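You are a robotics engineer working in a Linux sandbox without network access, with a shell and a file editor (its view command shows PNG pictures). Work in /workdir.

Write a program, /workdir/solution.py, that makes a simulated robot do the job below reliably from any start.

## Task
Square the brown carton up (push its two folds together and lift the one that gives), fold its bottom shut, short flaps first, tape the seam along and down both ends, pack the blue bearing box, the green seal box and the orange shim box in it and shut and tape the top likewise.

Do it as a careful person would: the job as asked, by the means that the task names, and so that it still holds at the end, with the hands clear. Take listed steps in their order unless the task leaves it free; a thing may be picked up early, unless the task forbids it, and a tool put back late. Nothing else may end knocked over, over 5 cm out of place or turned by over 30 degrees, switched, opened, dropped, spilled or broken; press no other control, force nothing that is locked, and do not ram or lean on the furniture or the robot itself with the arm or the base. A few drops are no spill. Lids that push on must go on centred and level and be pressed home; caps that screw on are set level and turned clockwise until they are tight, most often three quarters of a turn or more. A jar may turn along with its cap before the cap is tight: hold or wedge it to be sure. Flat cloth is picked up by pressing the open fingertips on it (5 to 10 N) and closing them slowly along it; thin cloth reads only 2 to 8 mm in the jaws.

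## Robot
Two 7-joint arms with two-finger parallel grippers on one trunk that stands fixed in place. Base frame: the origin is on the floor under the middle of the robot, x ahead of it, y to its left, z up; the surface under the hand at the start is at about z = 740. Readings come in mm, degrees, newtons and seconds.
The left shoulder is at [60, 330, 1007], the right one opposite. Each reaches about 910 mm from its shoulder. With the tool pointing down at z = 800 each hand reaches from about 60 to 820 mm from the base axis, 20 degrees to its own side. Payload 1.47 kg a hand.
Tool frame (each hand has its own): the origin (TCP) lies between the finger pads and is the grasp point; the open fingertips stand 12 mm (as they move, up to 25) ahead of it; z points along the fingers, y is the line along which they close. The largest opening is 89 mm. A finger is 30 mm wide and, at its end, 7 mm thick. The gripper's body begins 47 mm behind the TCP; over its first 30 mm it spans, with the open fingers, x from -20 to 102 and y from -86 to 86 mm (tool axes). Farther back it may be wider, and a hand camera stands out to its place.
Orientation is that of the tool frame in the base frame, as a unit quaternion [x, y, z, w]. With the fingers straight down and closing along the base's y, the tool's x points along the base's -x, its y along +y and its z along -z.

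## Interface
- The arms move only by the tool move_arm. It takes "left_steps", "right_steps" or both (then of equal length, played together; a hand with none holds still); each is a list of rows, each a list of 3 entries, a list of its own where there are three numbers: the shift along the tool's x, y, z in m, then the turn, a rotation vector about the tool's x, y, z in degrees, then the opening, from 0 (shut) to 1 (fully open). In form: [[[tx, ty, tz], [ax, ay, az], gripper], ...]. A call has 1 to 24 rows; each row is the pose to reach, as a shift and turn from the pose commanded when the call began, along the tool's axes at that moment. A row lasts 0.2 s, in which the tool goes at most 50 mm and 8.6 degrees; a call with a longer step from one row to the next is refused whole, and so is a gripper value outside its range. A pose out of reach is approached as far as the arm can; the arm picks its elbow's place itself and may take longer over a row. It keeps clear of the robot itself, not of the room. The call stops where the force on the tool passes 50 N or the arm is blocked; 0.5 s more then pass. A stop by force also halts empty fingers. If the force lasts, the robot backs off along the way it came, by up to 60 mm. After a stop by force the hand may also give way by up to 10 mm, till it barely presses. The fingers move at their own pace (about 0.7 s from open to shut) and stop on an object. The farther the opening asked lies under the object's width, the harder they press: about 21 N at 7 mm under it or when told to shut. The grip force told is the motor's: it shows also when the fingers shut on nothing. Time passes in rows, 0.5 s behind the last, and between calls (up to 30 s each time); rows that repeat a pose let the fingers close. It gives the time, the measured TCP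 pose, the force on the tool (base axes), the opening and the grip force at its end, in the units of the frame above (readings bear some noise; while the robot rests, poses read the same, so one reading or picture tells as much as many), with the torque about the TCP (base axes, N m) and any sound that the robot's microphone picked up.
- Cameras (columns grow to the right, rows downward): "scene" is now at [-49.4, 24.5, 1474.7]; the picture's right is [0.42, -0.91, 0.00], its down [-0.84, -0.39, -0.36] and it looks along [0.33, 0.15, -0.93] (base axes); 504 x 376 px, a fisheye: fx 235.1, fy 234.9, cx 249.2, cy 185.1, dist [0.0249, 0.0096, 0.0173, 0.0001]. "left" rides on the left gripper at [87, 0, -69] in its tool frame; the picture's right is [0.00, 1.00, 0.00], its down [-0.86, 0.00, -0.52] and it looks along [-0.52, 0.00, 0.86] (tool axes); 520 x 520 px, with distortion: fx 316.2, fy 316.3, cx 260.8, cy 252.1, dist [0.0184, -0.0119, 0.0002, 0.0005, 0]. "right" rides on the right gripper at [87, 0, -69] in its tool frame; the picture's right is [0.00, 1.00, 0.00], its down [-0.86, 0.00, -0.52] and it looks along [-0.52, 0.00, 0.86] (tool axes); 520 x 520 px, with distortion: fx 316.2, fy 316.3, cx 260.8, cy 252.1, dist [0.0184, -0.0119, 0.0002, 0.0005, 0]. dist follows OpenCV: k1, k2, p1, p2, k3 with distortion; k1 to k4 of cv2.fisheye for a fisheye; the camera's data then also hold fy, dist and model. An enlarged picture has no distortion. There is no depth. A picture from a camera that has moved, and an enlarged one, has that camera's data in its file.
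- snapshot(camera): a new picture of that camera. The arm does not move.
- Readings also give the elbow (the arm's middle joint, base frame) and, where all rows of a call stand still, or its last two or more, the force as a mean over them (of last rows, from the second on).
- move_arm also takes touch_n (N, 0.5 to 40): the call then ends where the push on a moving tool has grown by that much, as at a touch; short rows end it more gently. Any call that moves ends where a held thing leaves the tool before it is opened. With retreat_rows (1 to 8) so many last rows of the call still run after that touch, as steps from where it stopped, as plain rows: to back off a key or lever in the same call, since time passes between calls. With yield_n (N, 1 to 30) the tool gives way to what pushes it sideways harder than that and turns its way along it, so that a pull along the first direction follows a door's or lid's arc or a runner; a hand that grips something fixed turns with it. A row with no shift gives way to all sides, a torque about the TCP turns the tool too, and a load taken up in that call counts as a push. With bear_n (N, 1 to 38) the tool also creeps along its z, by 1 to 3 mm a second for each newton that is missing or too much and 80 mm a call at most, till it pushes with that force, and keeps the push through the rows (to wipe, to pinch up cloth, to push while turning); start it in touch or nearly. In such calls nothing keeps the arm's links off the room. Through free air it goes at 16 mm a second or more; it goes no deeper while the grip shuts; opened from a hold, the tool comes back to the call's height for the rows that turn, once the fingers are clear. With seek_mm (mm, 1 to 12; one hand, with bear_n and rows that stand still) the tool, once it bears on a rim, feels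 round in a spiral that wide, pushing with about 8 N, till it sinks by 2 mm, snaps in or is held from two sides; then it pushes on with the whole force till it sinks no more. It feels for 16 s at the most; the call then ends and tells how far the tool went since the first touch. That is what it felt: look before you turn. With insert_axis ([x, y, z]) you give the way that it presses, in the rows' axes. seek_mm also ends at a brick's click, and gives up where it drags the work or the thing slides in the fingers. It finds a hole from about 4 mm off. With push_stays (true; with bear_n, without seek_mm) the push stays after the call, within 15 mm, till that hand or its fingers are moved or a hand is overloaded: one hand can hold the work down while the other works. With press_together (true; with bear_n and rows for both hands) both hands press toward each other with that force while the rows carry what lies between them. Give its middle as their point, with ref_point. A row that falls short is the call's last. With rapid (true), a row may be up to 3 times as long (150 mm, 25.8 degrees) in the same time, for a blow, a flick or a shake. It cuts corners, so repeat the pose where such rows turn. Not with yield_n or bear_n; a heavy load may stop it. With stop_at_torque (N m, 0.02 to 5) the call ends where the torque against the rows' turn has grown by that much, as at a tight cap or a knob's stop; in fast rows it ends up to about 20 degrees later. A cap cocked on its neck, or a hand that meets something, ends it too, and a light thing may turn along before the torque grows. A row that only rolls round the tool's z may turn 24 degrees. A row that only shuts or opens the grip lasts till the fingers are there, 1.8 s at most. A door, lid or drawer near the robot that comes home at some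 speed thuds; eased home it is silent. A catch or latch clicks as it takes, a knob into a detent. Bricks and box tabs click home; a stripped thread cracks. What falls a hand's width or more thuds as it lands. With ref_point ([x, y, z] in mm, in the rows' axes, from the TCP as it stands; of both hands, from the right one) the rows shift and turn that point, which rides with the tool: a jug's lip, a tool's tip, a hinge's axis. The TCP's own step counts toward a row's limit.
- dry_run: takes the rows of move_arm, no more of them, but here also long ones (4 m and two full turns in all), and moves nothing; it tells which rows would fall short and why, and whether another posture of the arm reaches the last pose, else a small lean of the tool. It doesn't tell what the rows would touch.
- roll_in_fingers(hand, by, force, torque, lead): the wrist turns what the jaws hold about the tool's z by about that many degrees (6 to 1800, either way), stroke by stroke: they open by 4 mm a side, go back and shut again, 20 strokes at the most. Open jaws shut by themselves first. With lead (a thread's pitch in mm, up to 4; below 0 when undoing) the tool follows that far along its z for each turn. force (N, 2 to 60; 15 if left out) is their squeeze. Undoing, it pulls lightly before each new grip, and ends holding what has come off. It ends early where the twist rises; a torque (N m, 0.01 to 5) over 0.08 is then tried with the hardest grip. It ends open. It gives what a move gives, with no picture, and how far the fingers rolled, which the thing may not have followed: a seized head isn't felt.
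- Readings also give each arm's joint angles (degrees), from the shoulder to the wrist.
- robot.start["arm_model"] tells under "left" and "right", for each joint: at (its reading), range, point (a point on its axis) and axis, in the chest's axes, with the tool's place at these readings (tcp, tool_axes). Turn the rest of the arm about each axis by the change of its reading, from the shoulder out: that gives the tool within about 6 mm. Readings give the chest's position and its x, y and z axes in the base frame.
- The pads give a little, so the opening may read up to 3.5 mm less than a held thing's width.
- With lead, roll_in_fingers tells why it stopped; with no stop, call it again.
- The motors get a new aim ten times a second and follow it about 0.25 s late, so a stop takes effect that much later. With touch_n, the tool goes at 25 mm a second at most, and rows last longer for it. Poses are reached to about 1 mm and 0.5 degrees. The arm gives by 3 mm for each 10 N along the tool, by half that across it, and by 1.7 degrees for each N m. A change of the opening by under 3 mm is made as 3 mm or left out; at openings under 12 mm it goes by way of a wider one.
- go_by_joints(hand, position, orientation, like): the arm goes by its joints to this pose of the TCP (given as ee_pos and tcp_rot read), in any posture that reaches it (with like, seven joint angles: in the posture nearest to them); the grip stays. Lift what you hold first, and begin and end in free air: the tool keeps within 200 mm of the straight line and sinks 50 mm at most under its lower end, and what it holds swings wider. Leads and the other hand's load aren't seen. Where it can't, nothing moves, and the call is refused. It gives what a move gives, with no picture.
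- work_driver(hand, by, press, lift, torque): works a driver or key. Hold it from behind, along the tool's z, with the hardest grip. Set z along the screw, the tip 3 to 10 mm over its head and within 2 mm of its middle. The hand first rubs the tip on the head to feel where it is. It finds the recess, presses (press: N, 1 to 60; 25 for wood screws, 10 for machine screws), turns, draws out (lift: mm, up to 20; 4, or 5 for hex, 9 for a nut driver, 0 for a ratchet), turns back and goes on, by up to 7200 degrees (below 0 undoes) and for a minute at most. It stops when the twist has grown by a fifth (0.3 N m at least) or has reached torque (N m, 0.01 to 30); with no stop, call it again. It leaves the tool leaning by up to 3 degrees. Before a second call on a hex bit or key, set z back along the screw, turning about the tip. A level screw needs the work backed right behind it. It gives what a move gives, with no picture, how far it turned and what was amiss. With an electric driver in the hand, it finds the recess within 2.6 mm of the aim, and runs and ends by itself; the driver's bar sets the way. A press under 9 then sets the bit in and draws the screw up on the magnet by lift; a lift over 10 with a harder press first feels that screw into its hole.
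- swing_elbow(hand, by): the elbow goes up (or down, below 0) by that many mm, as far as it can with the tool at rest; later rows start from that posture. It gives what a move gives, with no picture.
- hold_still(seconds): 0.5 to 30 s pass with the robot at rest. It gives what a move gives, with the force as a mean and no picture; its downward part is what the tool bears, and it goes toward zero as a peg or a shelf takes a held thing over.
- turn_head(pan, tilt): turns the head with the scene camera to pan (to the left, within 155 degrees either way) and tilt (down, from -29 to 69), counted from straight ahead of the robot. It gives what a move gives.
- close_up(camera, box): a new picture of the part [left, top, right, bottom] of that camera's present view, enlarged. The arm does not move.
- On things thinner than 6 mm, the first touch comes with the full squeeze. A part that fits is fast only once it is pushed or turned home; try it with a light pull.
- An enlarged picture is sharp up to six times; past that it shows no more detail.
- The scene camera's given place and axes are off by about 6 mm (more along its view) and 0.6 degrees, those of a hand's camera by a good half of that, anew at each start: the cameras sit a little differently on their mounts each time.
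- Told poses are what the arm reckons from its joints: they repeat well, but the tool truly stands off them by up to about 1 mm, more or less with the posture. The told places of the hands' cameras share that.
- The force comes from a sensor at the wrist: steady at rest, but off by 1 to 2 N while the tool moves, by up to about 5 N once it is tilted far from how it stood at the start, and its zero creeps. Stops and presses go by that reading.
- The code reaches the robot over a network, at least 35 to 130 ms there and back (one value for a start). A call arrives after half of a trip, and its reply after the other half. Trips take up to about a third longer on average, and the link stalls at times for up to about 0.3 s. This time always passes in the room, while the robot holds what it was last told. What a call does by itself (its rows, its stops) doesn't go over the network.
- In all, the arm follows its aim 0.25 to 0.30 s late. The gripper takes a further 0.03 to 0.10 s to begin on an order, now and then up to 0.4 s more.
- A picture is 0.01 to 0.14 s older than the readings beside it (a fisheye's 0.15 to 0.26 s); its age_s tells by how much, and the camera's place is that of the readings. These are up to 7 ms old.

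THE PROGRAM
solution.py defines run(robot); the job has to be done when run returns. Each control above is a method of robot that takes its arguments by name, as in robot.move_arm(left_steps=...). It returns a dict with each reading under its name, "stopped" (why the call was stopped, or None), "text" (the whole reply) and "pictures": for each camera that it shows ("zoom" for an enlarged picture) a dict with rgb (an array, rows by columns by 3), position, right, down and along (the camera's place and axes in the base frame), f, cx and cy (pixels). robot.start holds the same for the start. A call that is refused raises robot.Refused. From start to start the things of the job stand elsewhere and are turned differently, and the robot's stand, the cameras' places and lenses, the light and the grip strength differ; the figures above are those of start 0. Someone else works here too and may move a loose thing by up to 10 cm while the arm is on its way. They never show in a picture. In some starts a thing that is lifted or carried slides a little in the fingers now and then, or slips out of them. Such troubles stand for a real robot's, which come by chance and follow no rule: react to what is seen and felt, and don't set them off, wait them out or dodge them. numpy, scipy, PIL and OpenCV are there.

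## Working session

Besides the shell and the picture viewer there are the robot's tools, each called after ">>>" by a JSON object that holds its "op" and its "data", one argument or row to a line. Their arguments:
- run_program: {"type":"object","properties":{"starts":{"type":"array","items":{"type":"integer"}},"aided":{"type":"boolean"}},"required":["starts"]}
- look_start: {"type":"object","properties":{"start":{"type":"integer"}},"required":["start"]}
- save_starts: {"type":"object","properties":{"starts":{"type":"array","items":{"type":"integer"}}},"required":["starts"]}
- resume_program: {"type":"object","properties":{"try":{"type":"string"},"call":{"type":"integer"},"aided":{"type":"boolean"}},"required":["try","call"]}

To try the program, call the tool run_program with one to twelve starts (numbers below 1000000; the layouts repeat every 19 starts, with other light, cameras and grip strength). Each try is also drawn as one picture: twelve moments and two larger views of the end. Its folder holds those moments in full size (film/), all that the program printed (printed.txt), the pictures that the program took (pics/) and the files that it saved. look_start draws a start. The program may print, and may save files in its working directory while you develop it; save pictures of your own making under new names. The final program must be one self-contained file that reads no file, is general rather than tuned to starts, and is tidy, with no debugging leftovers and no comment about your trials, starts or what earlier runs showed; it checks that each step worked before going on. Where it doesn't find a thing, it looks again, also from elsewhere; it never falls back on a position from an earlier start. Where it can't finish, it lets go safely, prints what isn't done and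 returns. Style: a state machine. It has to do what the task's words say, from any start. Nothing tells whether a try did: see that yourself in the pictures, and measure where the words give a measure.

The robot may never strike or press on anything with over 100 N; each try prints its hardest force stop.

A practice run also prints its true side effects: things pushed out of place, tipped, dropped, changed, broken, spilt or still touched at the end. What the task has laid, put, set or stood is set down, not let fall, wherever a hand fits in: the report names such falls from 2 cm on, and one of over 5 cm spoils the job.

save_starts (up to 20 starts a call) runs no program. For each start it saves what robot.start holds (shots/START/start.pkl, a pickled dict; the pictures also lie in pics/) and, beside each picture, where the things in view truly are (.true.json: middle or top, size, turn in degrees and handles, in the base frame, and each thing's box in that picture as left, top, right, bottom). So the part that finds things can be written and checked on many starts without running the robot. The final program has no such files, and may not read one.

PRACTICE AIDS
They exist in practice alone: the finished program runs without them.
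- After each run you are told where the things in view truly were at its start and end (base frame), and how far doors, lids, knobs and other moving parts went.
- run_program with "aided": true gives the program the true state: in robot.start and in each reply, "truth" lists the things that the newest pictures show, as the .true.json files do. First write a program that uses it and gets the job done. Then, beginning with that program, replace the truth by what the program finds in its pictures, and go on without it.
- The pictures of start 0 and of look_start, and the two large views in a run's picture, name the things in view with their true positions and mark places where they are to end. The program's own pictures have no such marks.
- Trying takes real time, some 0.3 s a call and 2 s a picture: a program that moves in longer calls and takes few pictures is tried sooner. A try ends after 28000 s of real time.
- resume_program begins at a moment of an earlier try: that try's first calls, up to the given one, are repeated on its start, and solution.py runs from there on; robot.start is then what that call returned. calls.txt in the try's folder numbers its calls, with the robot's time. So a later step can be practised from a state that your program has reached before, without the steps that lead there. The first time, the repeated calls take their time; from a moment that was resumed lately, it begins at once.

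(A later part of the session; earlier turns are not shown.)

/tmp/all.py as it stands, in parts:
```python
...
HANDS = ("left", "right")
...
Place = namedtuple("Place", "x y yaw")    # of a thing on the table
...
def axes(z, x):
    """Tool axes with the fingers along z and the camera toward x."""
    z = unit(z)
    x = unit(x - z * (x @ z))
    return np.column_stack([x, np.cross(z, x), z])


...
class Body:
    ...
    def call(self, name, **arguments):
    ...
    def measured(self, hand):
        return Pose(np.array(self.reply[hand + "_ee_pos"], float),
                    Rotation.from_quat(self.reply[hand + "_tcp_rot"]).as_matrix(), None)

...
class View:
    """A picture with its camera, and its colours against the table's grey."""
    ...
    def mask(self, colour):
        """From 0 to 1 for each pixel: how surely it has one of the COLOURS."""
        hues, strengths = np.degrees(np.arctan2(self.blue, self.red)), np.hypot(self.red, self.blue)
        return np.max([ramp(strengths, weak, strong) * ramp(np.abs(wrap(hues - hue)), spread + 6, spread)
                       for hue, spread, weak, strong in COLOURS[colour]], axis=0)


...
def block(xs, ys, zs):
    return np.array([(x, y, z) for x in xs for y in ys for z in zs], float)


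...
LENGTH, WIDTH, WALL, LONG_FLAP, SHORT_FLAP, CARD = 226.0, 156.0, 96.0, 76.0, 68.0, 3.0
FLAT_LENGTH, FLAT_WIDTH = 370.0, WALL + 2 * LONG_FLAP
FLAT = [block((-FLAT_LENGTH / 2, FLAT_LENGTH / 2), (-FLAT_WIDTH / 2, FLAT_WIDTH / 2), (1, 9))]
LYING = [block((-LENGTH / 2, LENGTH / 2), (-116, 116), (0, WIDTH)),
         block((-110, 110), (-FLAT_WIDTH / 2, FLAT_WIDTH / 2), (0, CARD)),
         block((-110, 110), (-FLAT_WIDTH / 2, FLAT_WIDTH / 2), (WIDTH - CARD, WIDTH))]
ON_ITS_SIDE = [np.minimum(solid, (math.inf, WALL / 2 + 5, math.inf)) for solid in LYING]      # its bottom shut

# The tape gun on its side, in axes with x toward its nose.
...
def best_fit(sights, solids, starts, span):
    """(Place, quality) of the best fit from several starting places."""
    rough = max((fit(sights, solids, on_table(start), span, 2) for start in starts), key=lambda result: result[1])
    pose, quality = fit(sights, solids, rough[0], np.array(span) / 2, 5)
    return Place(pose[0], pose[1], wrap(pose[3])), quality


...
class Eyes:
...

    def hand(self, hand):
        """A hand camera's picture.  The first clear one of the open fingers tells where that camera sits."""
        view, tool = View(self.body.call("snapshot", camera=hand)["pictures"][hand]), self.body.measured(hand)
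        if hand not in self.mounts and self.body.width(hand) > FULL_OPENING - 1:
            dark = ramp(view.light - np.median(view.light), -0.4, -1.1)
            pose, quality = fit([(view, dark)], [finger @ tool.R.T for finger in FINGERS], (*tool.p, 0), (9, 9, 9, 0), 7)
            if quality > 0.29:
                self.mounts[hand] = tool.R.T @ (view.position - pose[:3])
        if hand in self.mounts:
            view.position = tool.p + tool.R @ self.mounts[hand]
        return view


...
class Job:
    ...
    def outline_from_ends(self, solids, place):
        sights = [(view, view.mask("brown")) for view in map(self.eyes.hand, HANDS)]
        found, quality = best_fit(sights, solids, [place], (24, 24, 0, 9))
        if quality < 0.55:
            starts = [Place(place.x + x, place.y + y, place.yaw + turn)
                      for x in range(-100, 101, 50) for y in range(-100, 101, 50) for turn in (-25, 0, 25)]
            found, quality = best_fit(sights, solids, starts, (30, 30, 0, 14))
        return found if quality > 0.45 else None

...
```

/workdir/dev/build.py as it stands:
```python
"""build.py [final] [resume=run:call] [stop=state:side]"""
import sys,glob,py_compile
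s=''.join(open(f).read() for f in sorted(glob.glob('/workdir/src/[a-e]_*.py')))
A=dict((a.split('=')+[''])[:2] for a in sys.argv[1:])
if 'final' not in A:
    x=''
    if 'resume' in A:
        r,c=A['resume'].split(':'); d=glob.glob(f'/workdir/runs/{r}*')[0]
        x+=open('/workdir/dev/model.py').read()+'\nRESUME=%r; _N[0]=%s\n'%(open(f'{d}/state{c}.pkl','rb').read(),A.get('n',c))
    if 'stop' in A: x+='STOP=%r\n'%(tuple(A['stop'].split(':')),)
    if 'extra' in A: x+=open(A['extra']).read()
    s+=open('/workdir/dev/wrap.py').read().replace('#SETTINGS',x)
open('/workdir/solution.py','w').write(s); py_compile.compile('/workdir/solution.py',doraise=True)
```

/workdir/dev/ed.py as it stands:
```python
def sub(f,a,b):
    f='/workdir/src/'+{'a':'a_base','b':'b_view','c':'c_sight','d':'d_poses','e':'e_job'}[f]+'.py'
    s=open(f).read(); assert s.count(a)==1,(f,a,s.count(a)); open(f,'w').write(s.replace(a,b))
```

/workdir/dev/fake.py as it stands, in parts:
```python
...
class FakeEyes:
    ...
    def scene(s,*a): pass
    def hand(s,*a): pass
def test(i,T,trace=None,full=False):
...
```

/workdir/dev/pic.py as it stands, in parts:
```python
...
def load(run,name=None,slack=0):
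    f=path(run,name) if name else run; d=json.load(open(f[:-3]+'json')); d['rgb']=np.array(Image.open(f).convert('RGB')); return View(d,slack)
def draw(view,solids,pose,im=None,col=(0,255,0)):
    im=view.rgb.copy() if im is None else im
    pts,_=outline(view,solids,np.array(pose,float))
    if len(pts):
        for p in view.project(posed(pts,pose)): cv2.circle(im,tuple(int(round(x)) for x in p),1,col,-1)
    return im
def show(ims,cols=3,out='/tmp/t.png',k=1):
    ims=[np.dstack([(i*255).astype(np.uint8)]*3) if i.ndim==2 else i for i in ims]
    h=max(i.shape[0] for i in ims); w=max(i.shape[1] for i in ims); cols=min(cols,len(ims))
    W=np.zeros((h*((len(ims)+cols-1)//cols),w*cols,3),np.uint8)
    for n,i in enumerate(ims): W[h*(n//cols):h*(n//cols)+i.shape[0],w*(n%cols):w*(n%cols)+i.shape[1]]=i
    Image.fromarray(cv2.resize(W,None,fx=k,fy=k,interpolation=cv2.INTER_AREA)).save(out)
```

View /tmp/t.png

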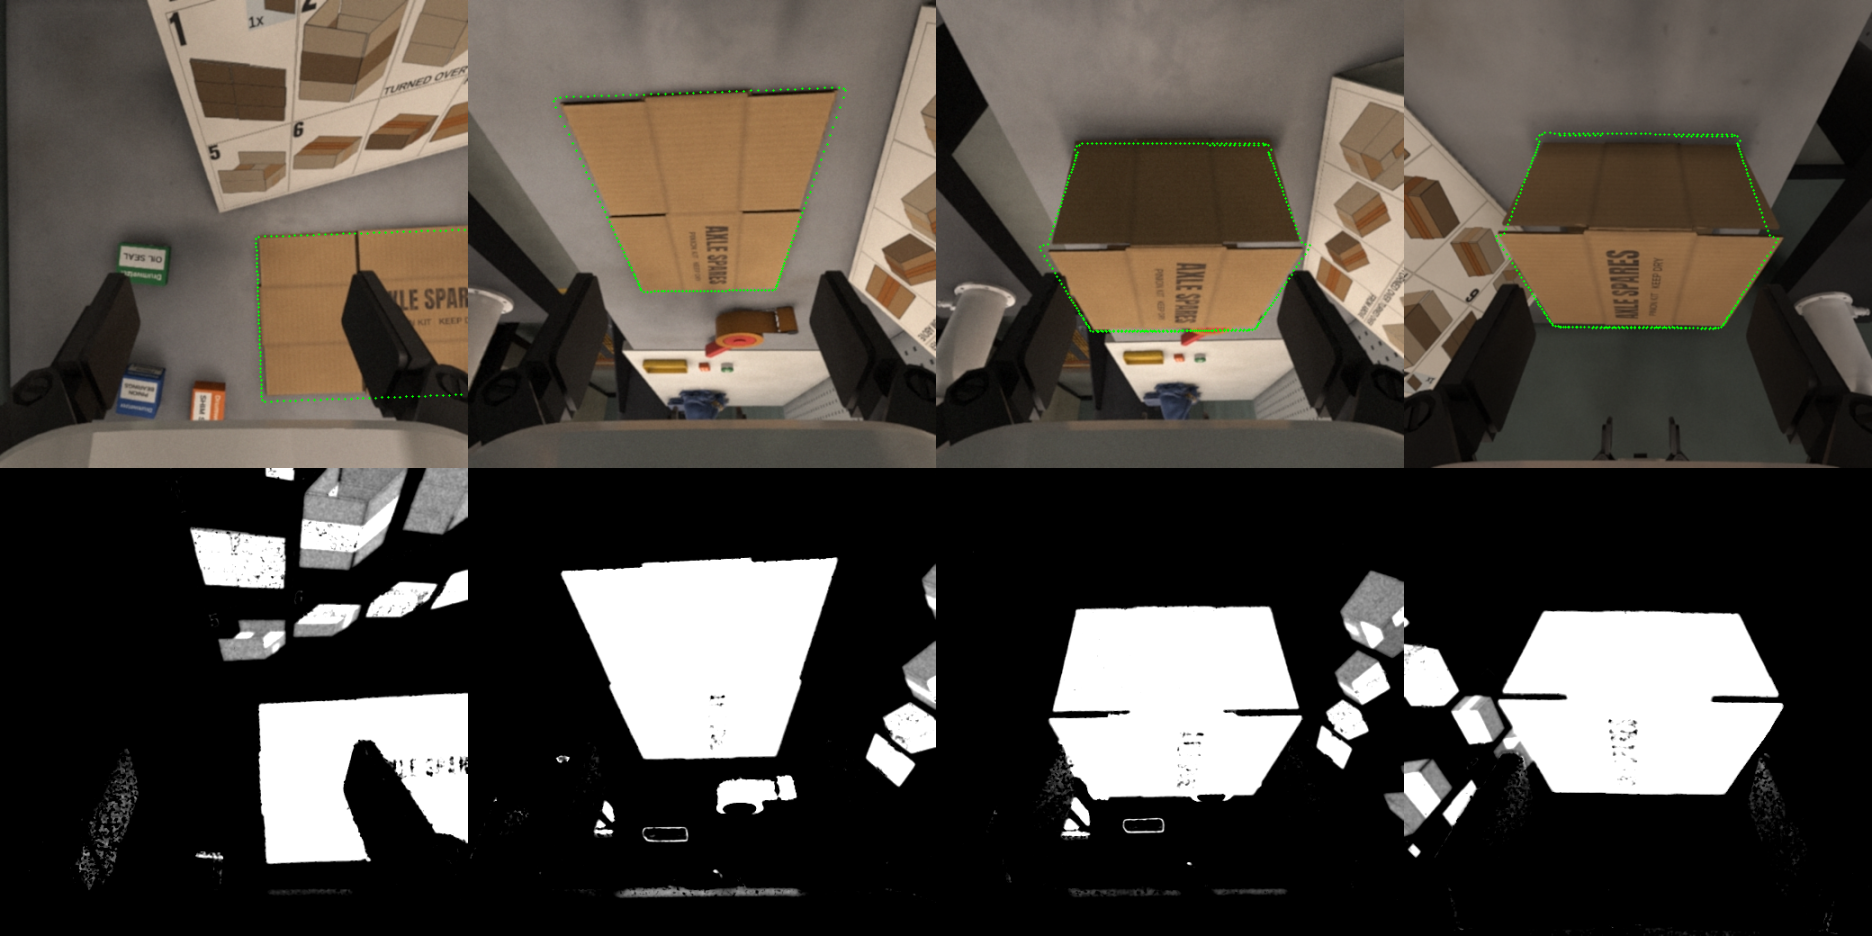

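```bash
cd /workdir && cat >> dev/pic.py <<'E'
CAM=np.column_stack([[0,1,0],[-0.857,0,-0.515],[-0.515,0,0.857]])
def hand(run,name,slack=0):
    v=load(run,name,slack); d=glob.glob(f'/workdir/runs/{run}*')[0]
    f=max(glob.glob(d+'/state*.pkl'),key=lambda f:int(f.split('state')[-1][:-4])); m=pickle.load(open(f,'rb'))[2]
    R=v.axes@CAM.T; h=name.split('_')[1]
    if h in m: v.position=v.position+R@(m[h]-[87,0,-69])
    return v
E
python3 - <<'E'
exec(open('/workdir/dev/pic.py').read())
print(pickle.load(open('runs/036_start14/state61.pkl','rb'))[2:])
def sheared(solids,k,z0): return [s+np.outer(s[:,2]-z0,[k,0,0]) for s in solids]
for sl in(0,3,5):
  for a,b,sol,p in(('013_left','014_right',FLAT,(523,-92,-88)),('046_left','047_right',FLAT,(523,-92,-88)),('079_left','080_right',LYING,(506,-36,-91)),('079_left','080_right',sheared(LYING,.11,78),(506,-36,-91))):
    S=[(v,v.mask('brown')) for v in(hand('036',a,sl),hand('036',b,sl))]
    r=best_fit(S,sol,[Place(*p)],(24,24,0,9)); print(sl,np.round(r[0],1),round(r[1],2))
S=[(v,v.mask('brown')) for v in(hand('036','046_left'),hand('036','047_right'))]
for L in(362,366,370,374):
    print(L,[round(best_fit(S,[block((-L/2,L/2),(-W/2,W/2),(1,9))],[Place(523,-92,-88)],(24,24,0,9))[1],2) for W in(236,240,244,248)])
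ims=[]
for n,sol,p in(('046_left',FLAT,(523,-92,740,-88)),('047_right',FLAT,(523,-92,740,-88)),('079_left',sheared(LYING,.11,78),(506,-36,740,-91)),('080_right',sheared(LYING,.11,78),(506,-36,740,-91))):
    v=hand('036',n); ims.append(draw(v,sol,p)[60:400])
show(ims,2,k=1.5)
E
```

```text
({'left': array([ 86.77384274,  -2.44532574, -75.69218005]), 'right': array([ 87.47060803,  -0.86989452, -69.03063032])}, array([-17.16378663,   9.53042825,   0.        ]))
0 [522.3 -92.5 -88.3] 0.48
0 [519.4 -97.  -87.3] 0.46
0 [503.  -42.1 -91.2] 0.39
0 [503.7 -31.8 -91.5] 0.47
3 [522.6 -92.6 -88.1] 0.6
3 [521.2 -96.8 -87.3] 0.6
3 [503.  -41.5 -91.1] 0.43
3 [503.7 -32.4 -91.5] 0.57
5 [522.8 -92.8 -88. ] 0.72
5 [521.  -95.4 -87.5] 0.72
5 [503.6 -33.8 -91.1] 0.58
5 [503.5 -35.2 -91.4] 0.71
362 [np.float64(0.38), np.float64(0.39), np.float64(0.46), np.float64(0.43)]
366 [np.float64(0.37), np.float64(0.39), np.float64(0.45), np.float64(0.43)]
370 [np.float64(0.4), np.float64(0.42), np.float64(0.48), np.float64(0.46)]
374 [np.float64(0.41), np.float64(0.42), np.float64(0.49), np.float64(0.47)]
```

View /tmp/t.png

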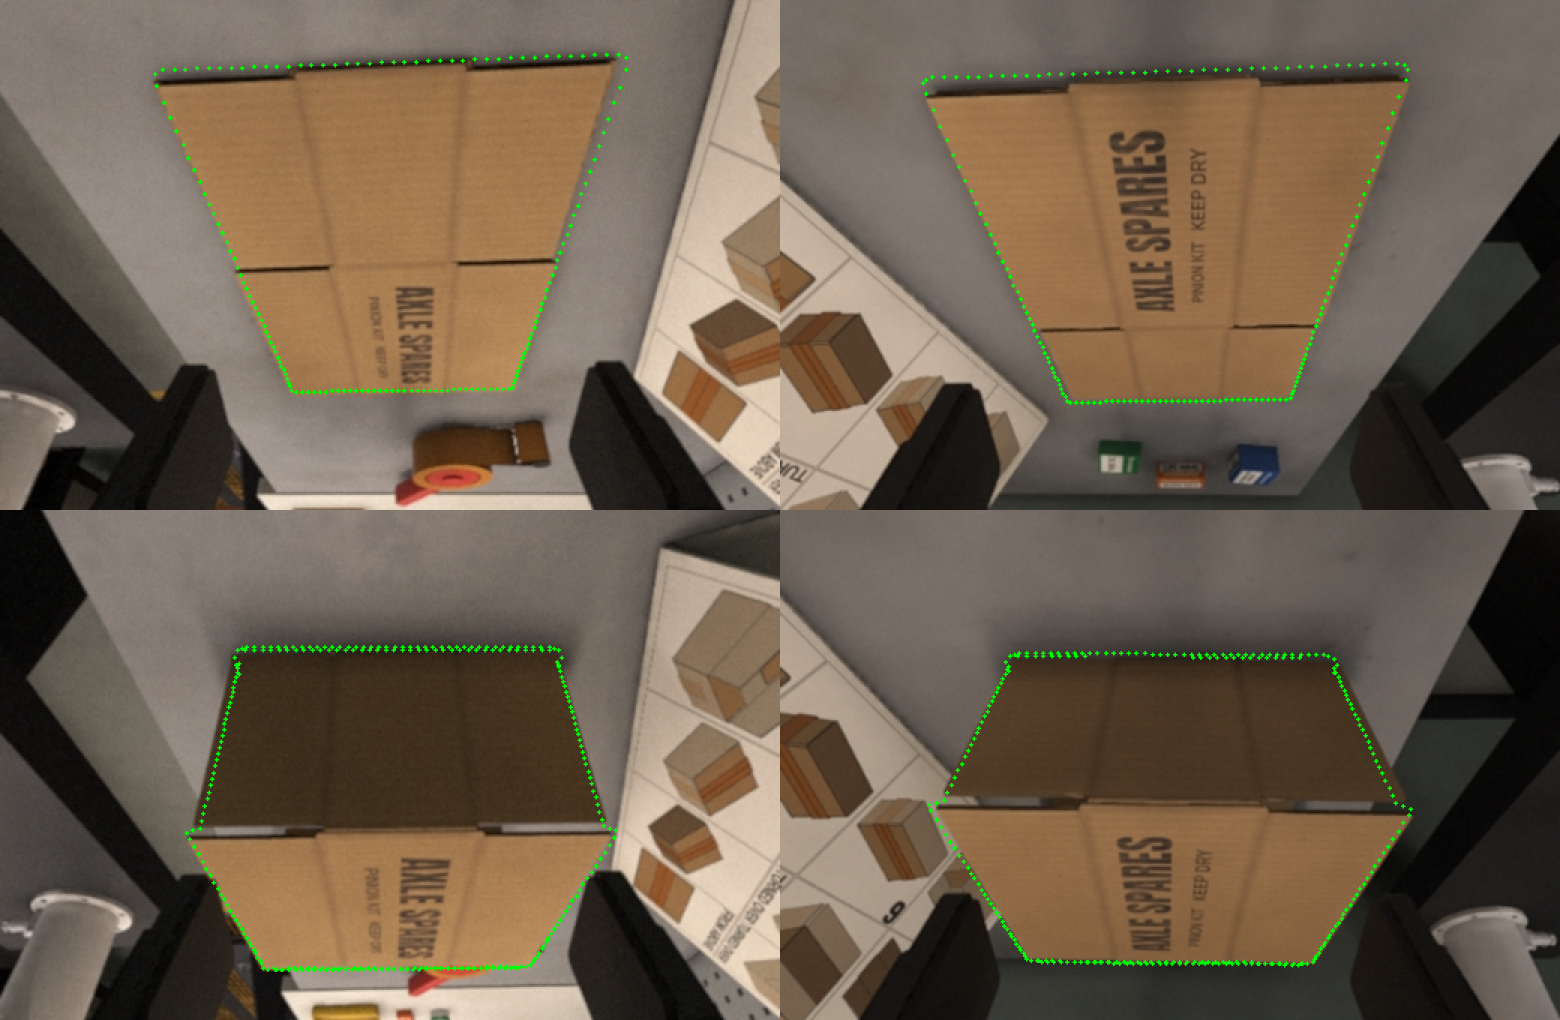

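```bash
cd /workdir && python3 - <<'E'
exec(open('/workdir/dev/ed.py').read())
sub('c','''FLAT = [block((-FLAT_LENGTH / 2, FLAT_LENGTH / 2), (-FLAT_WIDTH / 2, FLAT_WIDTH / 2), (1, 9))]
LYING = [block((-LENGTH / 2, LENGTH / 2), (-116, 116), (0, WIDTH)),
         block((-110, 110), (-FLAT_WIDTH / 2, FLAT_WIDTH / 2), (0, CARD)),
         block((-110, 110), (-FLAT_WIDTH / 2, FLAT_WIDTH / 2), (WIDTH - CARD, WIDTH))]
ON_ITS_SIDE = [np.minimum(solid, (math.inf, WALL / 2 + 5, math.inf)) for solid in LYING]      # its bottom shut
''','''FLAT = [block((-182, 32), (-124, 124), (1, 3)), block((-32, 182), (-124, 124), (5, 9)),
        block((-182, 182), (-117, 117), (3, 7))]
SLEEVE = [block((-111, 111), (-117, 117), (2, WIDTH - 3)), block((-107, 107), (-124, 124), (1, 3)),
          block((-107, 107), (-124, 124), (WIDTH - 5, WIDTH - 3))]
LYING = [solid + np.outer(solid[:, 2] - WIDTH / 2, (0.1, 0, 0)) for solid in SLEEVE]      # it springs back askew
ON_ITS_SIDE = [np.minimum(solid, (math.inf, WALL / 2 + 5, math.inf)) for solid in SLEEVE]      # its bottom shut
''')
sub('c','''    def hand(self, hand):''','''    def hand(self, hand, slack=0.0):''')
sub('c','''        view, tool = View(self.body.call("snapshot", camera=hand)["pictures"][hand]), self.body.measured(hand)
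''','''        view = View(self.body.call("snapshot", camera=hand)["pictures"][hand], slack)
        tool = self.body.measured(hand)
''')
sub('e','''        sights = [(view, view.mask("brown")) for view in map(self.eyes.hand, HANDS)]''','''        views = [self.eyes.hand(hand, slack=4) for hand in HANDS]
        sights = [(view, view.mask("brown")) for view in views]''')
exec(open('/workdir/dev/pic.py').read())
for sl in(3,4,5):
  for a,b,sol,p in(('013_left','014_right',FLAT,(523,-92,-88)),('046_left','047_right',FLAT,(523,-92,-88)),('058_left','059_right',FLAT,(504,-100,-92)),('079_left','080_right',LYING,(506,-36,-91))):
    S=[(v,v.mask('brown')) for v in(hand('036',a,sl),hand('036',b,sl))]
    r=best_fit(S,sol,[Place(*p)],(24,24,0,9)); print(sl,np.round(np.array(r[0])-p,1),round(r[1],2))
E
sed -i 's/def hand(s,\*a): pass/def hand(s,*a,**k): pass/' dev/fake.py; python3 dev/build.py resume=036:61
```

```text
3 [-0.6 -0.7  0.3] 0.6
3 [-2.   0.   0.6] 0.58
3 [-1.2  1.   0.7] 0.61
3 [1.  1.6 0.2] 0.48
4 [-0.6 -0.8  0.3] 0.67
4 [-2.2  0.6  0.5] 0.7
4 [-1.6  1.4  0.5] 0.73
4 [-0.2  1.8  0.7] 0.58
5 [-0.6 -0.8  0.2] 0.72
5 [-2.2  0.5  0.5] 0.78
5 [-1.6  1.4  0.5] 0.8
5 [-1.6  1.6 -0.1] 0.65
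```

>>> {"op": "resume_program", "data": {
  "try": "036_start14",
  "call": 61,
  "aided": true
}}

```text
start 14: the program ran to its end; ended at 257 s after 94 calls; force stops 1, the hardest at 54 N; side effects: sp gun is still touched; picture: runs/037_start14/film.png
truly, at the start (base frame, mm): brown carton middle [520.0, -17.0, 742.0], turned -88.0 degrees; blue bearing box middle [411.0, 273.0, 758.0], turned 81.0 degrees; brown carton inside top [478.0, -19.0, 818.0], turned -88.0 degrees; green seal box middle [598.0, 271.0, 750.0], turned 84.0 degrees; orange shim box middle [378.0, 175.0, 752.0], turned 175.0 degrees; brown carton back wall middle [526.0, -167.0, 751.0], turned to 178.0 degrees (shut 90.0, open 0.0); brown carton back top flap middle [612.0, -164.0, 751.0], turned to 0.0 degrees (shut 90.0, open 0.0); brown carton back bottom flap middle [440.0, -171.0, 751.0], turned to 0.0 degrees (shut 90.0, open 0.0); brown carton front top flap middle [606.0, -14.0, 742.0], turned to 0.0 degrees (shut 90.0, open 0.0); brown carton left wall middle [518.0, 18.0, 748.0], turned to 2.0 degrees (shut 90.0, open 0.0); brown carton front bottom flap middle [433.0, -21.0, 742.0], turned to 0.0 degrees (shut 90.0, open 0.0); brown carton left top flap middle [601.0, 21.0, 748.0], turned to 0.0 degrees (shut 90.0, open 0.0); brown carton left bottom flap middle [436.0, 14.0, 748.0], turned to 0.0 degrees (shut 90.0, open 0.0); carton leaflet middle [822.0, -24.0, 873.0], turned -75.0 degrees; red tape gun middle [534.0, -492.0, 769.0], turned 1.0 degrees
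truly, at the end (base frame, mm): brown carton middle [429.0, -33.0, 864.0], turned -60.0 degrees; blue bearing box middle [411.0, 273.0, 758.0], turned 81.0 degrees; brown carton inside top [495.0, 6.0, 906.0], turned -60.0 degrees; green seal box middle [598.0, 271.0, 750.0], turned 84.0 degrees; orange shim box middle [511.0, 340.0, 752.0], turned -180.0 degrees; red tape gun middle [343.0, 189.0, 1120.0], turned -83.0 degrees; brown carton left bottom flap middle [458.0, 70.0, 908.0], turned to 90.0 degrees (shut 90.0, open 0.0); brown carton front bottom flap middle [462.0, -13.0, 912.0], turned to 90.3 degrees (shut 90.0, open 0.0); brown carton back bottom flap middle [529.0, 25.0, 912.0], turned to 90.3 degrees (shut 90.0, open 0.0); brown carton left wall middle [439.0, 103.0, 864.0], turned to 89.9 degrees (shut 90.0, open 0.0); brown carton right bottom flap middle [532.0, -58.0, 908.0], turned to 90.0 degrees (shut 90.0, open 0.0); brown carton back wall middle [562.0, 44.0, 864.0], turned to 90.1 degrees (shut 90.0, open 0.0); brown carton right wall middle [551.0, -91.0, 864.0], turned to 89.9 degrees (shut 90.0, open 0.0); brown carton left top flap middle [439.0, 103.0, 782.0], turned to 0.0 degrees (shut 90.0, open 0.0); brown carton front top flap middle [429.0, -33.0, 778.0], turned to 0.4 degrees (shut 90.0, open 0.0); brown carton back top flap middle [561.0, 44.0, 778.0], turned to 0.8 degrees (shut 90.0, open 0.0)
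truly, parts that move: brown carton back wall turns from 90 (shut) to 0 (open) degrees: 178 at the start, 45.4 to 178 on the way, 90.1 at the end; brown carton back top flap turns from 90 (shut) to 0 (open) degrees: 0 at the start, 0 to 0.8 on the way, 0.8 at the end; brown carton back bottom flap turns from 90 (shut) to 0 (open) degrees: 0 at the start, 0 to 90.3 on the way, 90.3 at the end; brown carton front top flap turns from 90 (shut) to 0 (open) degrees: 0 at the start, 0 to 1.2 on the way, 0.4 at the end; brown carton left wall turns from 90 (shut) to 0 (open) degrees: 2 at the start, 2 to 134.6 on the way, 89.9 at the end; brown carton front bottom flap turns from 90 (shut) to 0 (open) degrees: 0 at the start, 0 to 90.3 on the way, 90.3 at the end; brown carton left top flap turns from 90 (shut) to 0 (open) degrees: 0 at the start, 0 to 0 on the way, 0 at the end; brown carton left bottom flap turns from 90 (shut) to 0 (open) degrees: 0 at the start, 0 to 156.6 on the way, 90 at the end
tape: a pose was out of reach
letting go: a pose was out of reach
tape: a pose was out of reach
letting go: a pose was out of reach
tape: a pose was out of reach
letting go: a pose was out of reach
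tape: a pose was out of reach
letting go: stopped in row 5 (left hand): the force on the tool passed its limit at 54 N (the readings are from after the stop); the commanded pose is now the measured one
Not done: the job stopped at 'tape', on the carton's bottom.
```

```bash
cd /workdir && cut -c1-260 runs/037_start14/log.txt | head -100
```

```text
63 STATE stand bottom 103.5
64     mo l(507,185,1010) F(0,0,-1) w89 r(501,-242,1011) F(0,0,0) w89   
66   see (504,-29,-91) -> (507,-35,-90) 0.56 C(506,-36,818) -91/0 lW83
67     mo l(509,177,1009) F(0,0,-1) w89 r(504,-248,1009) F(0,0,0) w89   
68     mo l(502,125,824) F(1,0,-1) w71 r(500,-195,822) F(0,-1,0) w71   
69     mo l(502,107,823) F(1,0,-1) w71 r(500,-176,823) F(0,0,0) w71   
70     mo l(502,101,824) F(0,8,0) w71 r(501,-170,823) F(0,-8,2) w71   
71     mo l(502,106,879) F(-2,7,-1) w71 r(500,-166,878) F(0,-8,0) w71   
72     mo l(502,106,870) F(-2,8,0) w71 r(501,-166,869) F(0,-9,0) w71   
73     mo l(500,115,870) F(-2,-1,-1) w71 r(500,-175,869) F(0,0,0) w71   
74     mo l(499,160,929) F(-2,-1,-1) w71 r(500,-220,929) F(0,0,0) w71   
75     mo l(499,160,950) F(-2,-1,-1) w71 r(500,-220,950) F(0,0,0) w71   
75 STATE fold_short bottom 120.7
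76     mo l(495,183,1013) F(0,0,-1) w89 r(495,-243,1012) F(0,0,0) w89   
78   see (495,-30,-90) -> (494,-28,-89) 0.58 C(495,-30,864) -90/90 lW90
79     mo l(489,185,1012) F(0,0,0) w89 r(498,-241,1012) F(0,0,0) w89   
80     mo l(491,127,984) F(0,0,0) w26 r(497,-184,984) F(0,0,0) w26   
81     mo l(493,44,953) F(0,2,2) w26 r(496,-99,954) F(1,-2,2) w26   
82     mo l(493,53,895) F(0,-2,3) w26 r(495,-109,894) F(1,3,3) w27   
83     mo l(492,49,962) F(0,0,-1) w26 r(496,-104,962) F(0,0,0) w26   
84     mo l(492,49,1033) F(0,0,0) w26 r(496,-104,1032) F(0,0,0) w26   
84 STATE fold_long bottom 136.5
85     mo l(490,185,1012) F(0,0,-1) w89 r(497,-241,1012) F(0,0,0) w88   
87   see (494,-28,-89) -> (494,-26,-88) 0.65 C(495,-28,864) -89/90 lB84 lW89 rB87
88     mo l(488,187,1012) F(0,0,-1) w89 r(502,-239,1012) F(0,0,0) w88   
89     mo l(607,-21,992) F(0,0,-1) w0 r(381,-31,992) F(0,0,0) w0   
90     mo l(523,-18,943) F(2,1,5) w0 r(468,-33,942) F(-1,0,7) w0   
91     mo l(558,-20,990) F(0,0,-1) w0 r(429,-32,990) F(0,0,0) w0   
92     mo l(558,-20,1060) F(0,0,0) w0 r(429,-33,1060) F(1,0,0) w0   
92 STATE turn_to_gun bottom 151.0
93     mo l(487,187,1011) F(0,0,-1) w89 r(500,-240,1012) F(0,0,0) w89   
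95   see (494,-26,-88) -> (492,-27,-92) 0.60 C(492,-27,864) -92/90 bB45 fB46 lB86 lW89 rB87
96     mo l(502,186,1011) F(0,0,-1) w89 r(483,-240,1011) F(0,0,0) w89   
97     mo l(498,133,871) F(0,0,-1) w71 r(486,-188,871) F(1,0,0) w71   
98     mo l(497,114,871) F(0,0,-1) w71 r(487,-170,871) F(0,0,0) w71   
99     mo l(498,108,872) F(0,7,0) w71 r(488,-163,871) F(0,-7,0) w71   
100     mo l(427,122,872) F(-3,6,-1) w71 r(563,-113,874) F(3,-6,-1) w71   
101     mo l(428,121,871) F(-2,5,2) w72 r(564,-114,872) F(4,-6,0) w71   
102     mo l(422,131,871) F(0,0,-1) w71 r(567,-121,871) F(0,0,0) w71   
103     mo l(400,170,932) F(1,0,0) w71 r(589,-160,930) F(0,0,0) w71   
104     mo l(400,170,951) F(0,0,-1) w71 r(591,-160,949) F(1,0,0) w71   
104 STATE turn_to_gun bottom 167.0
105     mo l(389,189,1012) F(0,0,-1) w89 r(602,-179,1012) F(0,0,0) w89   
107   see (495,5,-60) -> (494,5,-60) 0.57 C(494,6,864) -60/90 bB44 fB46 lB86 lW90 rB87
107 STATE tape bottom 168.3
108     go l(462,59,1026) F(1,0,-1) w89 q(26,-14,3,129,19,44,139)   
109     mo l(462,59,1027) F(0,0,-1) w67   
110     mo l(462,60,988) F(0,0,-1) w67   
111     mo l(463,60,941) F(0,0,9) w49   
112     mo r(564,-570,979) F(0,0,0) w89   
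113   find red tape (591,-480,60)  (590,-483,769,60,0)
114     mo r(586,-525,818) F(0,0,0) w44   
115     mo r(586,-525,773) F(1,0,0) w44   
116     mo r(586,-525,773) F(1,0,0) w22   
117   jaws None
118     mo r(585,-526,773) F(1,1,0) w22   
119     sw r(584,-527,773) F(0,1,1) w22 q(-10,33,-13,107,21,42,82)    right hand out of reach, approached as far as the arm can: row 1
120     mo r(589,-507,864) F(0,0,-4) w22   
121     mo r(654,-275,1104) F(0,0,-4) w22   
122     sw r(654,-274,1104) F(0,0,-4) w22 q(-28,18,13,120,-63,-58,70)    right hand out of reach, approached as far as the arm can: row 1
123   jaws None
124     mo r(632,-237,977) F(0,0,-4) w22   
125     mo r(624,-224,978) F(3,-4,-3) w22   
126     mo r(624,-223,1008) F(2,-4,-4) w22   rip
127     mo r(623,-223,1029) F(3,-4,-4) w22   rip
128     mo r(607,-194,1074) F(1,0,-3) w22   
129     mo r(585,-155,1096) F(1,0,-4) w22   
130     mo r(574,-138,1098) F(1,-1,2) w22   rip
131     mo r(536,-72,1108) F(1,-1,3) w22   rip, rip
132     mo r(507,-23,1110) F(0,-1,4) w22   rip
133     mo l(461,60,950) F(1,0,-1) w48   
134     mo l(506,246,1031) F(-1,0,-1) w44   
135     sw r(508,-23,1110) F(0,-1,4) w22 q(0,-4,40,149,14,-49,-14)    right hand out of reach, approached as far as the arm can: row 1
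136     mo r(455,66,1107) F(0,-1,5) w22   rip, rip
137     sw r(455,66,1107) F(0,-1,5) w22 q(14,8,51,137,46,-59,-52)    right hand out of reach, approached as far as the arm can: row 1
138     mo r(421,124,1096) F(1,-1,4) w22   rip
139     sw r(421,125,1096) F(1,0,4) w22 q(37,19,40,126,54,-68,-72)    right hand out of reach, approached as far as the arm can: row 1
140     mo r(388,183,1075) F(1,0,3) w22   rip, rip
141     mo r(371,213,1055) F(0,0,1) w22   
142     mo l(554,120,994) F(-1,0,-1) w44    left hand out of reach, approached as far as the arm can: row 4 (row 4: the arm would meet the other arm; shor
142 TROUBLE a pose was out of reach
142 STATE let_go bottom 239.8
143     mo l(554,120,994) F(-1,0,-1) w44    left hand out of reach, approached as far as the arm can: row 1 (row 1: the arm would meet the other arm; shor
143 TROUBLE a pose was out of reach
143 STATE tape bottom 240.6
144     go l(469,62,1027) F(21,4,-3) w44 q(29,-12,-1,128,21,46,132)   
145     mo l(467,64,1028) F(34,14,-4) w66   
146     mo l(463,59,998) F(32,13,12) w66   
147     mo l(462,57,968) F(26,7,8) w58    left hand out of reach, approached as far as the arm can: row 9 (row 9: the arm would meet the other arm; shor
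147 TROUBLE a pose was out of reach
147 STATE let_go bottom 247.5
148     mo l(451,64,990) F(38,-10,-16) w49   
149     mo r(344,220,1082) F(-34,6,-10) w22   snap right hand out of reach, approached as far as the arm can: row 2 (row 2: the arm would meet the other arm; sho
149 TROUBLE a pose was out of reach
149 STATE tape bottom 250.1
150     mo l(459,58,1018) F(32,2,-3) w66   
151     mo l(461,60,1009) F(28,3,6) w66    left hand out of reach, approached as far as the arm can: row 1 (row 1: the arm would meet the other arm; shor
151 TROUBLE a pose was out of reach
151 STATE let_go bottom 252.0
152     mo l(450,67,1030) F(42,-16,-16) w66   
```

```bash
cd /workdir && grep -n "def run" -A75 runs/030_start14/solution.py | tail -62 | cut -c1-260; cut -c1-230 runs/030_start14/printed.txt | tail -32; ls runs/037_start14/pics | grep png | tr '\n' ' '
```

```text
398:def run(robot):
399-    b=Dev(robot); b.quiet=True; b.snap('scene')
400-    C0=np.array([483.5,-40,864]); C=np.array([495,-30,864.])
401-    b.move(left=[(b.P['left']+UP*60,)],right=[(b.P['right']+UP*60,)])
402-    shift(b,C0,C,hdir(-93),hdir(-60))
403-    t=hdir(120); s=np.cross(-UP,t); C=C+UP*50
404-    b.move(right=[(np.array([560,-400,1020.]),)])
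405-    hold_flaps(b,C,t); say(b,'held'); joints(b)
406-    pick2(b,np.array([534,-492,769.]),1)
407-    ready(b,C,t); regrip(b); go=taper(b,C,t)
408-    go((-150,40,-30),(-150,-55,-40),(-135,-55,-40))
409-    for x in(-116,-114,-112,-110):
410-        go((x,-55,-40),step=4,hold=2)
411-        if go((x,-25,-40),step=5,hold=1): break
412-        go((-135,-25,-40),(-135,-55,-40),step=15)
413-    go((x,-4,-40),step=5); go((-119,8,-35),(-115,14,-25),(-105,14,-15),step=3,hold=2)
414-    go((-100,9,-10),step=3,hold=2)
415-    go((-60,9,5),(-20,9,10),step=6,hold=2); gunstate(b,True)
416-    b.snap('scene',box=[190,90,330,230])
417-    b.move(left=[(b.P['left']+UP*15,)],step=4); say(b,'let go')
418-    d=hdir(40); R=frame(lean(-d,30),x=d); park=on_face(C+s*120+t*200+UP*90,UP,R,0.5)
419-    b.move(left=[(b.P['left']+UP*50+t*30,),park]); say(b,'away'); joints(b)
420-    go((40,9,20),(100,9,45),step=8,hold=1)
421-    go((110,10,55),step=4,astep=3,hold=1); joints(b)
422-    H=C+s*58+t*60
423-    b.move(left=[on_face(H+s*40,UP,R,0.5,50),on_face(H,UP,R,0.5,15)]); b.move(left=[on_face(H,UP,R,0.5,-6)],step=4,hold=2); say(b,'hold'); joints(b)
424-    go((120,8,57),(124,2,58),(122,-6,58),step=3,hold=2)
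425-    go((116,-12,58),step=3,hold=2)
426-    go((116,-60,58),step=5,hold=2); joints(b); gunstate(b,True)
427-    for phi in(50,44,38):
428-        go((120,-60,phi),astep=2,hold=2)
429-    go((160,-60,38),step=6,hold=2); gunstate(b,True)
430-    b.move(left=[on_face(H+s*20,UP,R,0.5,40),park]); say(b,'away')
431-    go((160,40,38),(113,70,38),(0,70,10),(-113,70,-15))
432-    put_back(b,C,t)
433-    b.snap('scene',box=[190,90,330,230])
39 206.2 away [-1.2, -0.1, -0.5] [0.3, -1.3, 5.3]   
  left [-17.  15.  24.  90.  16.  97.  47.] [183.8, 344.9, 1277.0]
  right [-32. -18.  60. 153.  -4. -48.   8.] [27.2, -256.1, 1293.0]
      heard: rip, rip
      heard: rip, rip
41 (100, 9, 45) [98.8 10.5] [-0.4  1.7]   c=([428, -68, 864], -59.0, 90)
42 (110, 10, 55) [110.2  10.5] [-0.4 -0.3]   
  left [-17.  15.  24.  90.  16.  96.  47.] [183.0, 345.0, 1277.9]
  right [-50. -44. 122. 120.  77. -40. -73.] [-49.9, -131.1, 1199.0]
44 221.8 hold [-3.8, 2.4, 12.0] [0.5, 0.3, -1.0]   bT=2 c=([429, -68, 864], -59.0, 90)
  left [-4. 29. 30. 89. 13. 79. 61.] [242.1, 316.0, 1242.0]
  right [-50. -44. 122. 120.  77. -40. -73.] [-51.2, -130.9, 1198.1]
      heard: rip
45 (122, -6, 58) [126.5  -7.5] [ 3.2 -3.2]   c=([430, -68, 864], -59.0, 90)
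46 (116, -12, 58) [123.9 -14.9] [ 5.4 -3. ]   c=([432, -70, 864], -59.0, 90)
      heard: rip
47 (116, -60, 58) [123.4 -63. ] [ 5.  -2.8]   c=([432, -71, 864], -59.0, 90)
  left [-4. 29. 30. 89. 13. 79. 60.] [241.1, 316.1, 1243.2]
  right [-56. -53. 131. 118.  76. -44. -65.] [-50.0, -95.9, 1154.9]
  gun off [ 1.  1. -1.] psi -1.2 spin 1.2 [-2.4, 4.4, -2.8] [0.73, 0.62, 0.06] 22.0
49 (120, -60, 50) [123.3 -61.4] [ 2.5 -3.7]   
50 (120, -60, 44) [123.  -61.1] [ 2.4 -3.8]   
      heard: snap
51 (120, -60, 38) [125.4 -59.9] [ 4.6 -2. ]   
52 (160, -60, 38) [159.3 -60.2] [-0.3 -3.4]   
  gun off [ 1.  2. -1.] psi -1.0 spin 1.8 [0.2, -0.2, -3.4] [0.19, 0.29, -0.01] 22.0
[54] t=238.8 move left p=[536.3  86.9 986.7] e=[  28.5 -123.7  -44. ] a=0.2 F=[-1.0, -0.1, -1.1] w=44.8 row 3 (left hand): the held thing left the tool
54 238.8 away [-1.0, -0.1, -1.1] [0.2, -0.7, -3.6]   c=([432, -70, 864], -59.0, 90)
55 (-113, 70, -15) [-114.6   70. ] [-0.2 -3.2]   
  gun off [1. 1. 0.] psi -0.5 spin 0.6 [0.5, 0.1, -3.6] [-0.31, 0.16, 0.0] 22.0
[-60.5, 82.2, 83.6, 77.2, 103.9, -80.3, -44.9]
[-70.9, 69.4, 78.3, 105.3, 103.5, -67.7, 30.0]
080_scene.png 082_left.png 083_right.png 097_left.png 098_right.png 107_left.png 108_right.png 117_left.png 118_right.png 131_left.png 132_right.png 139_right.png 143_right.png 150_right.png 
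```

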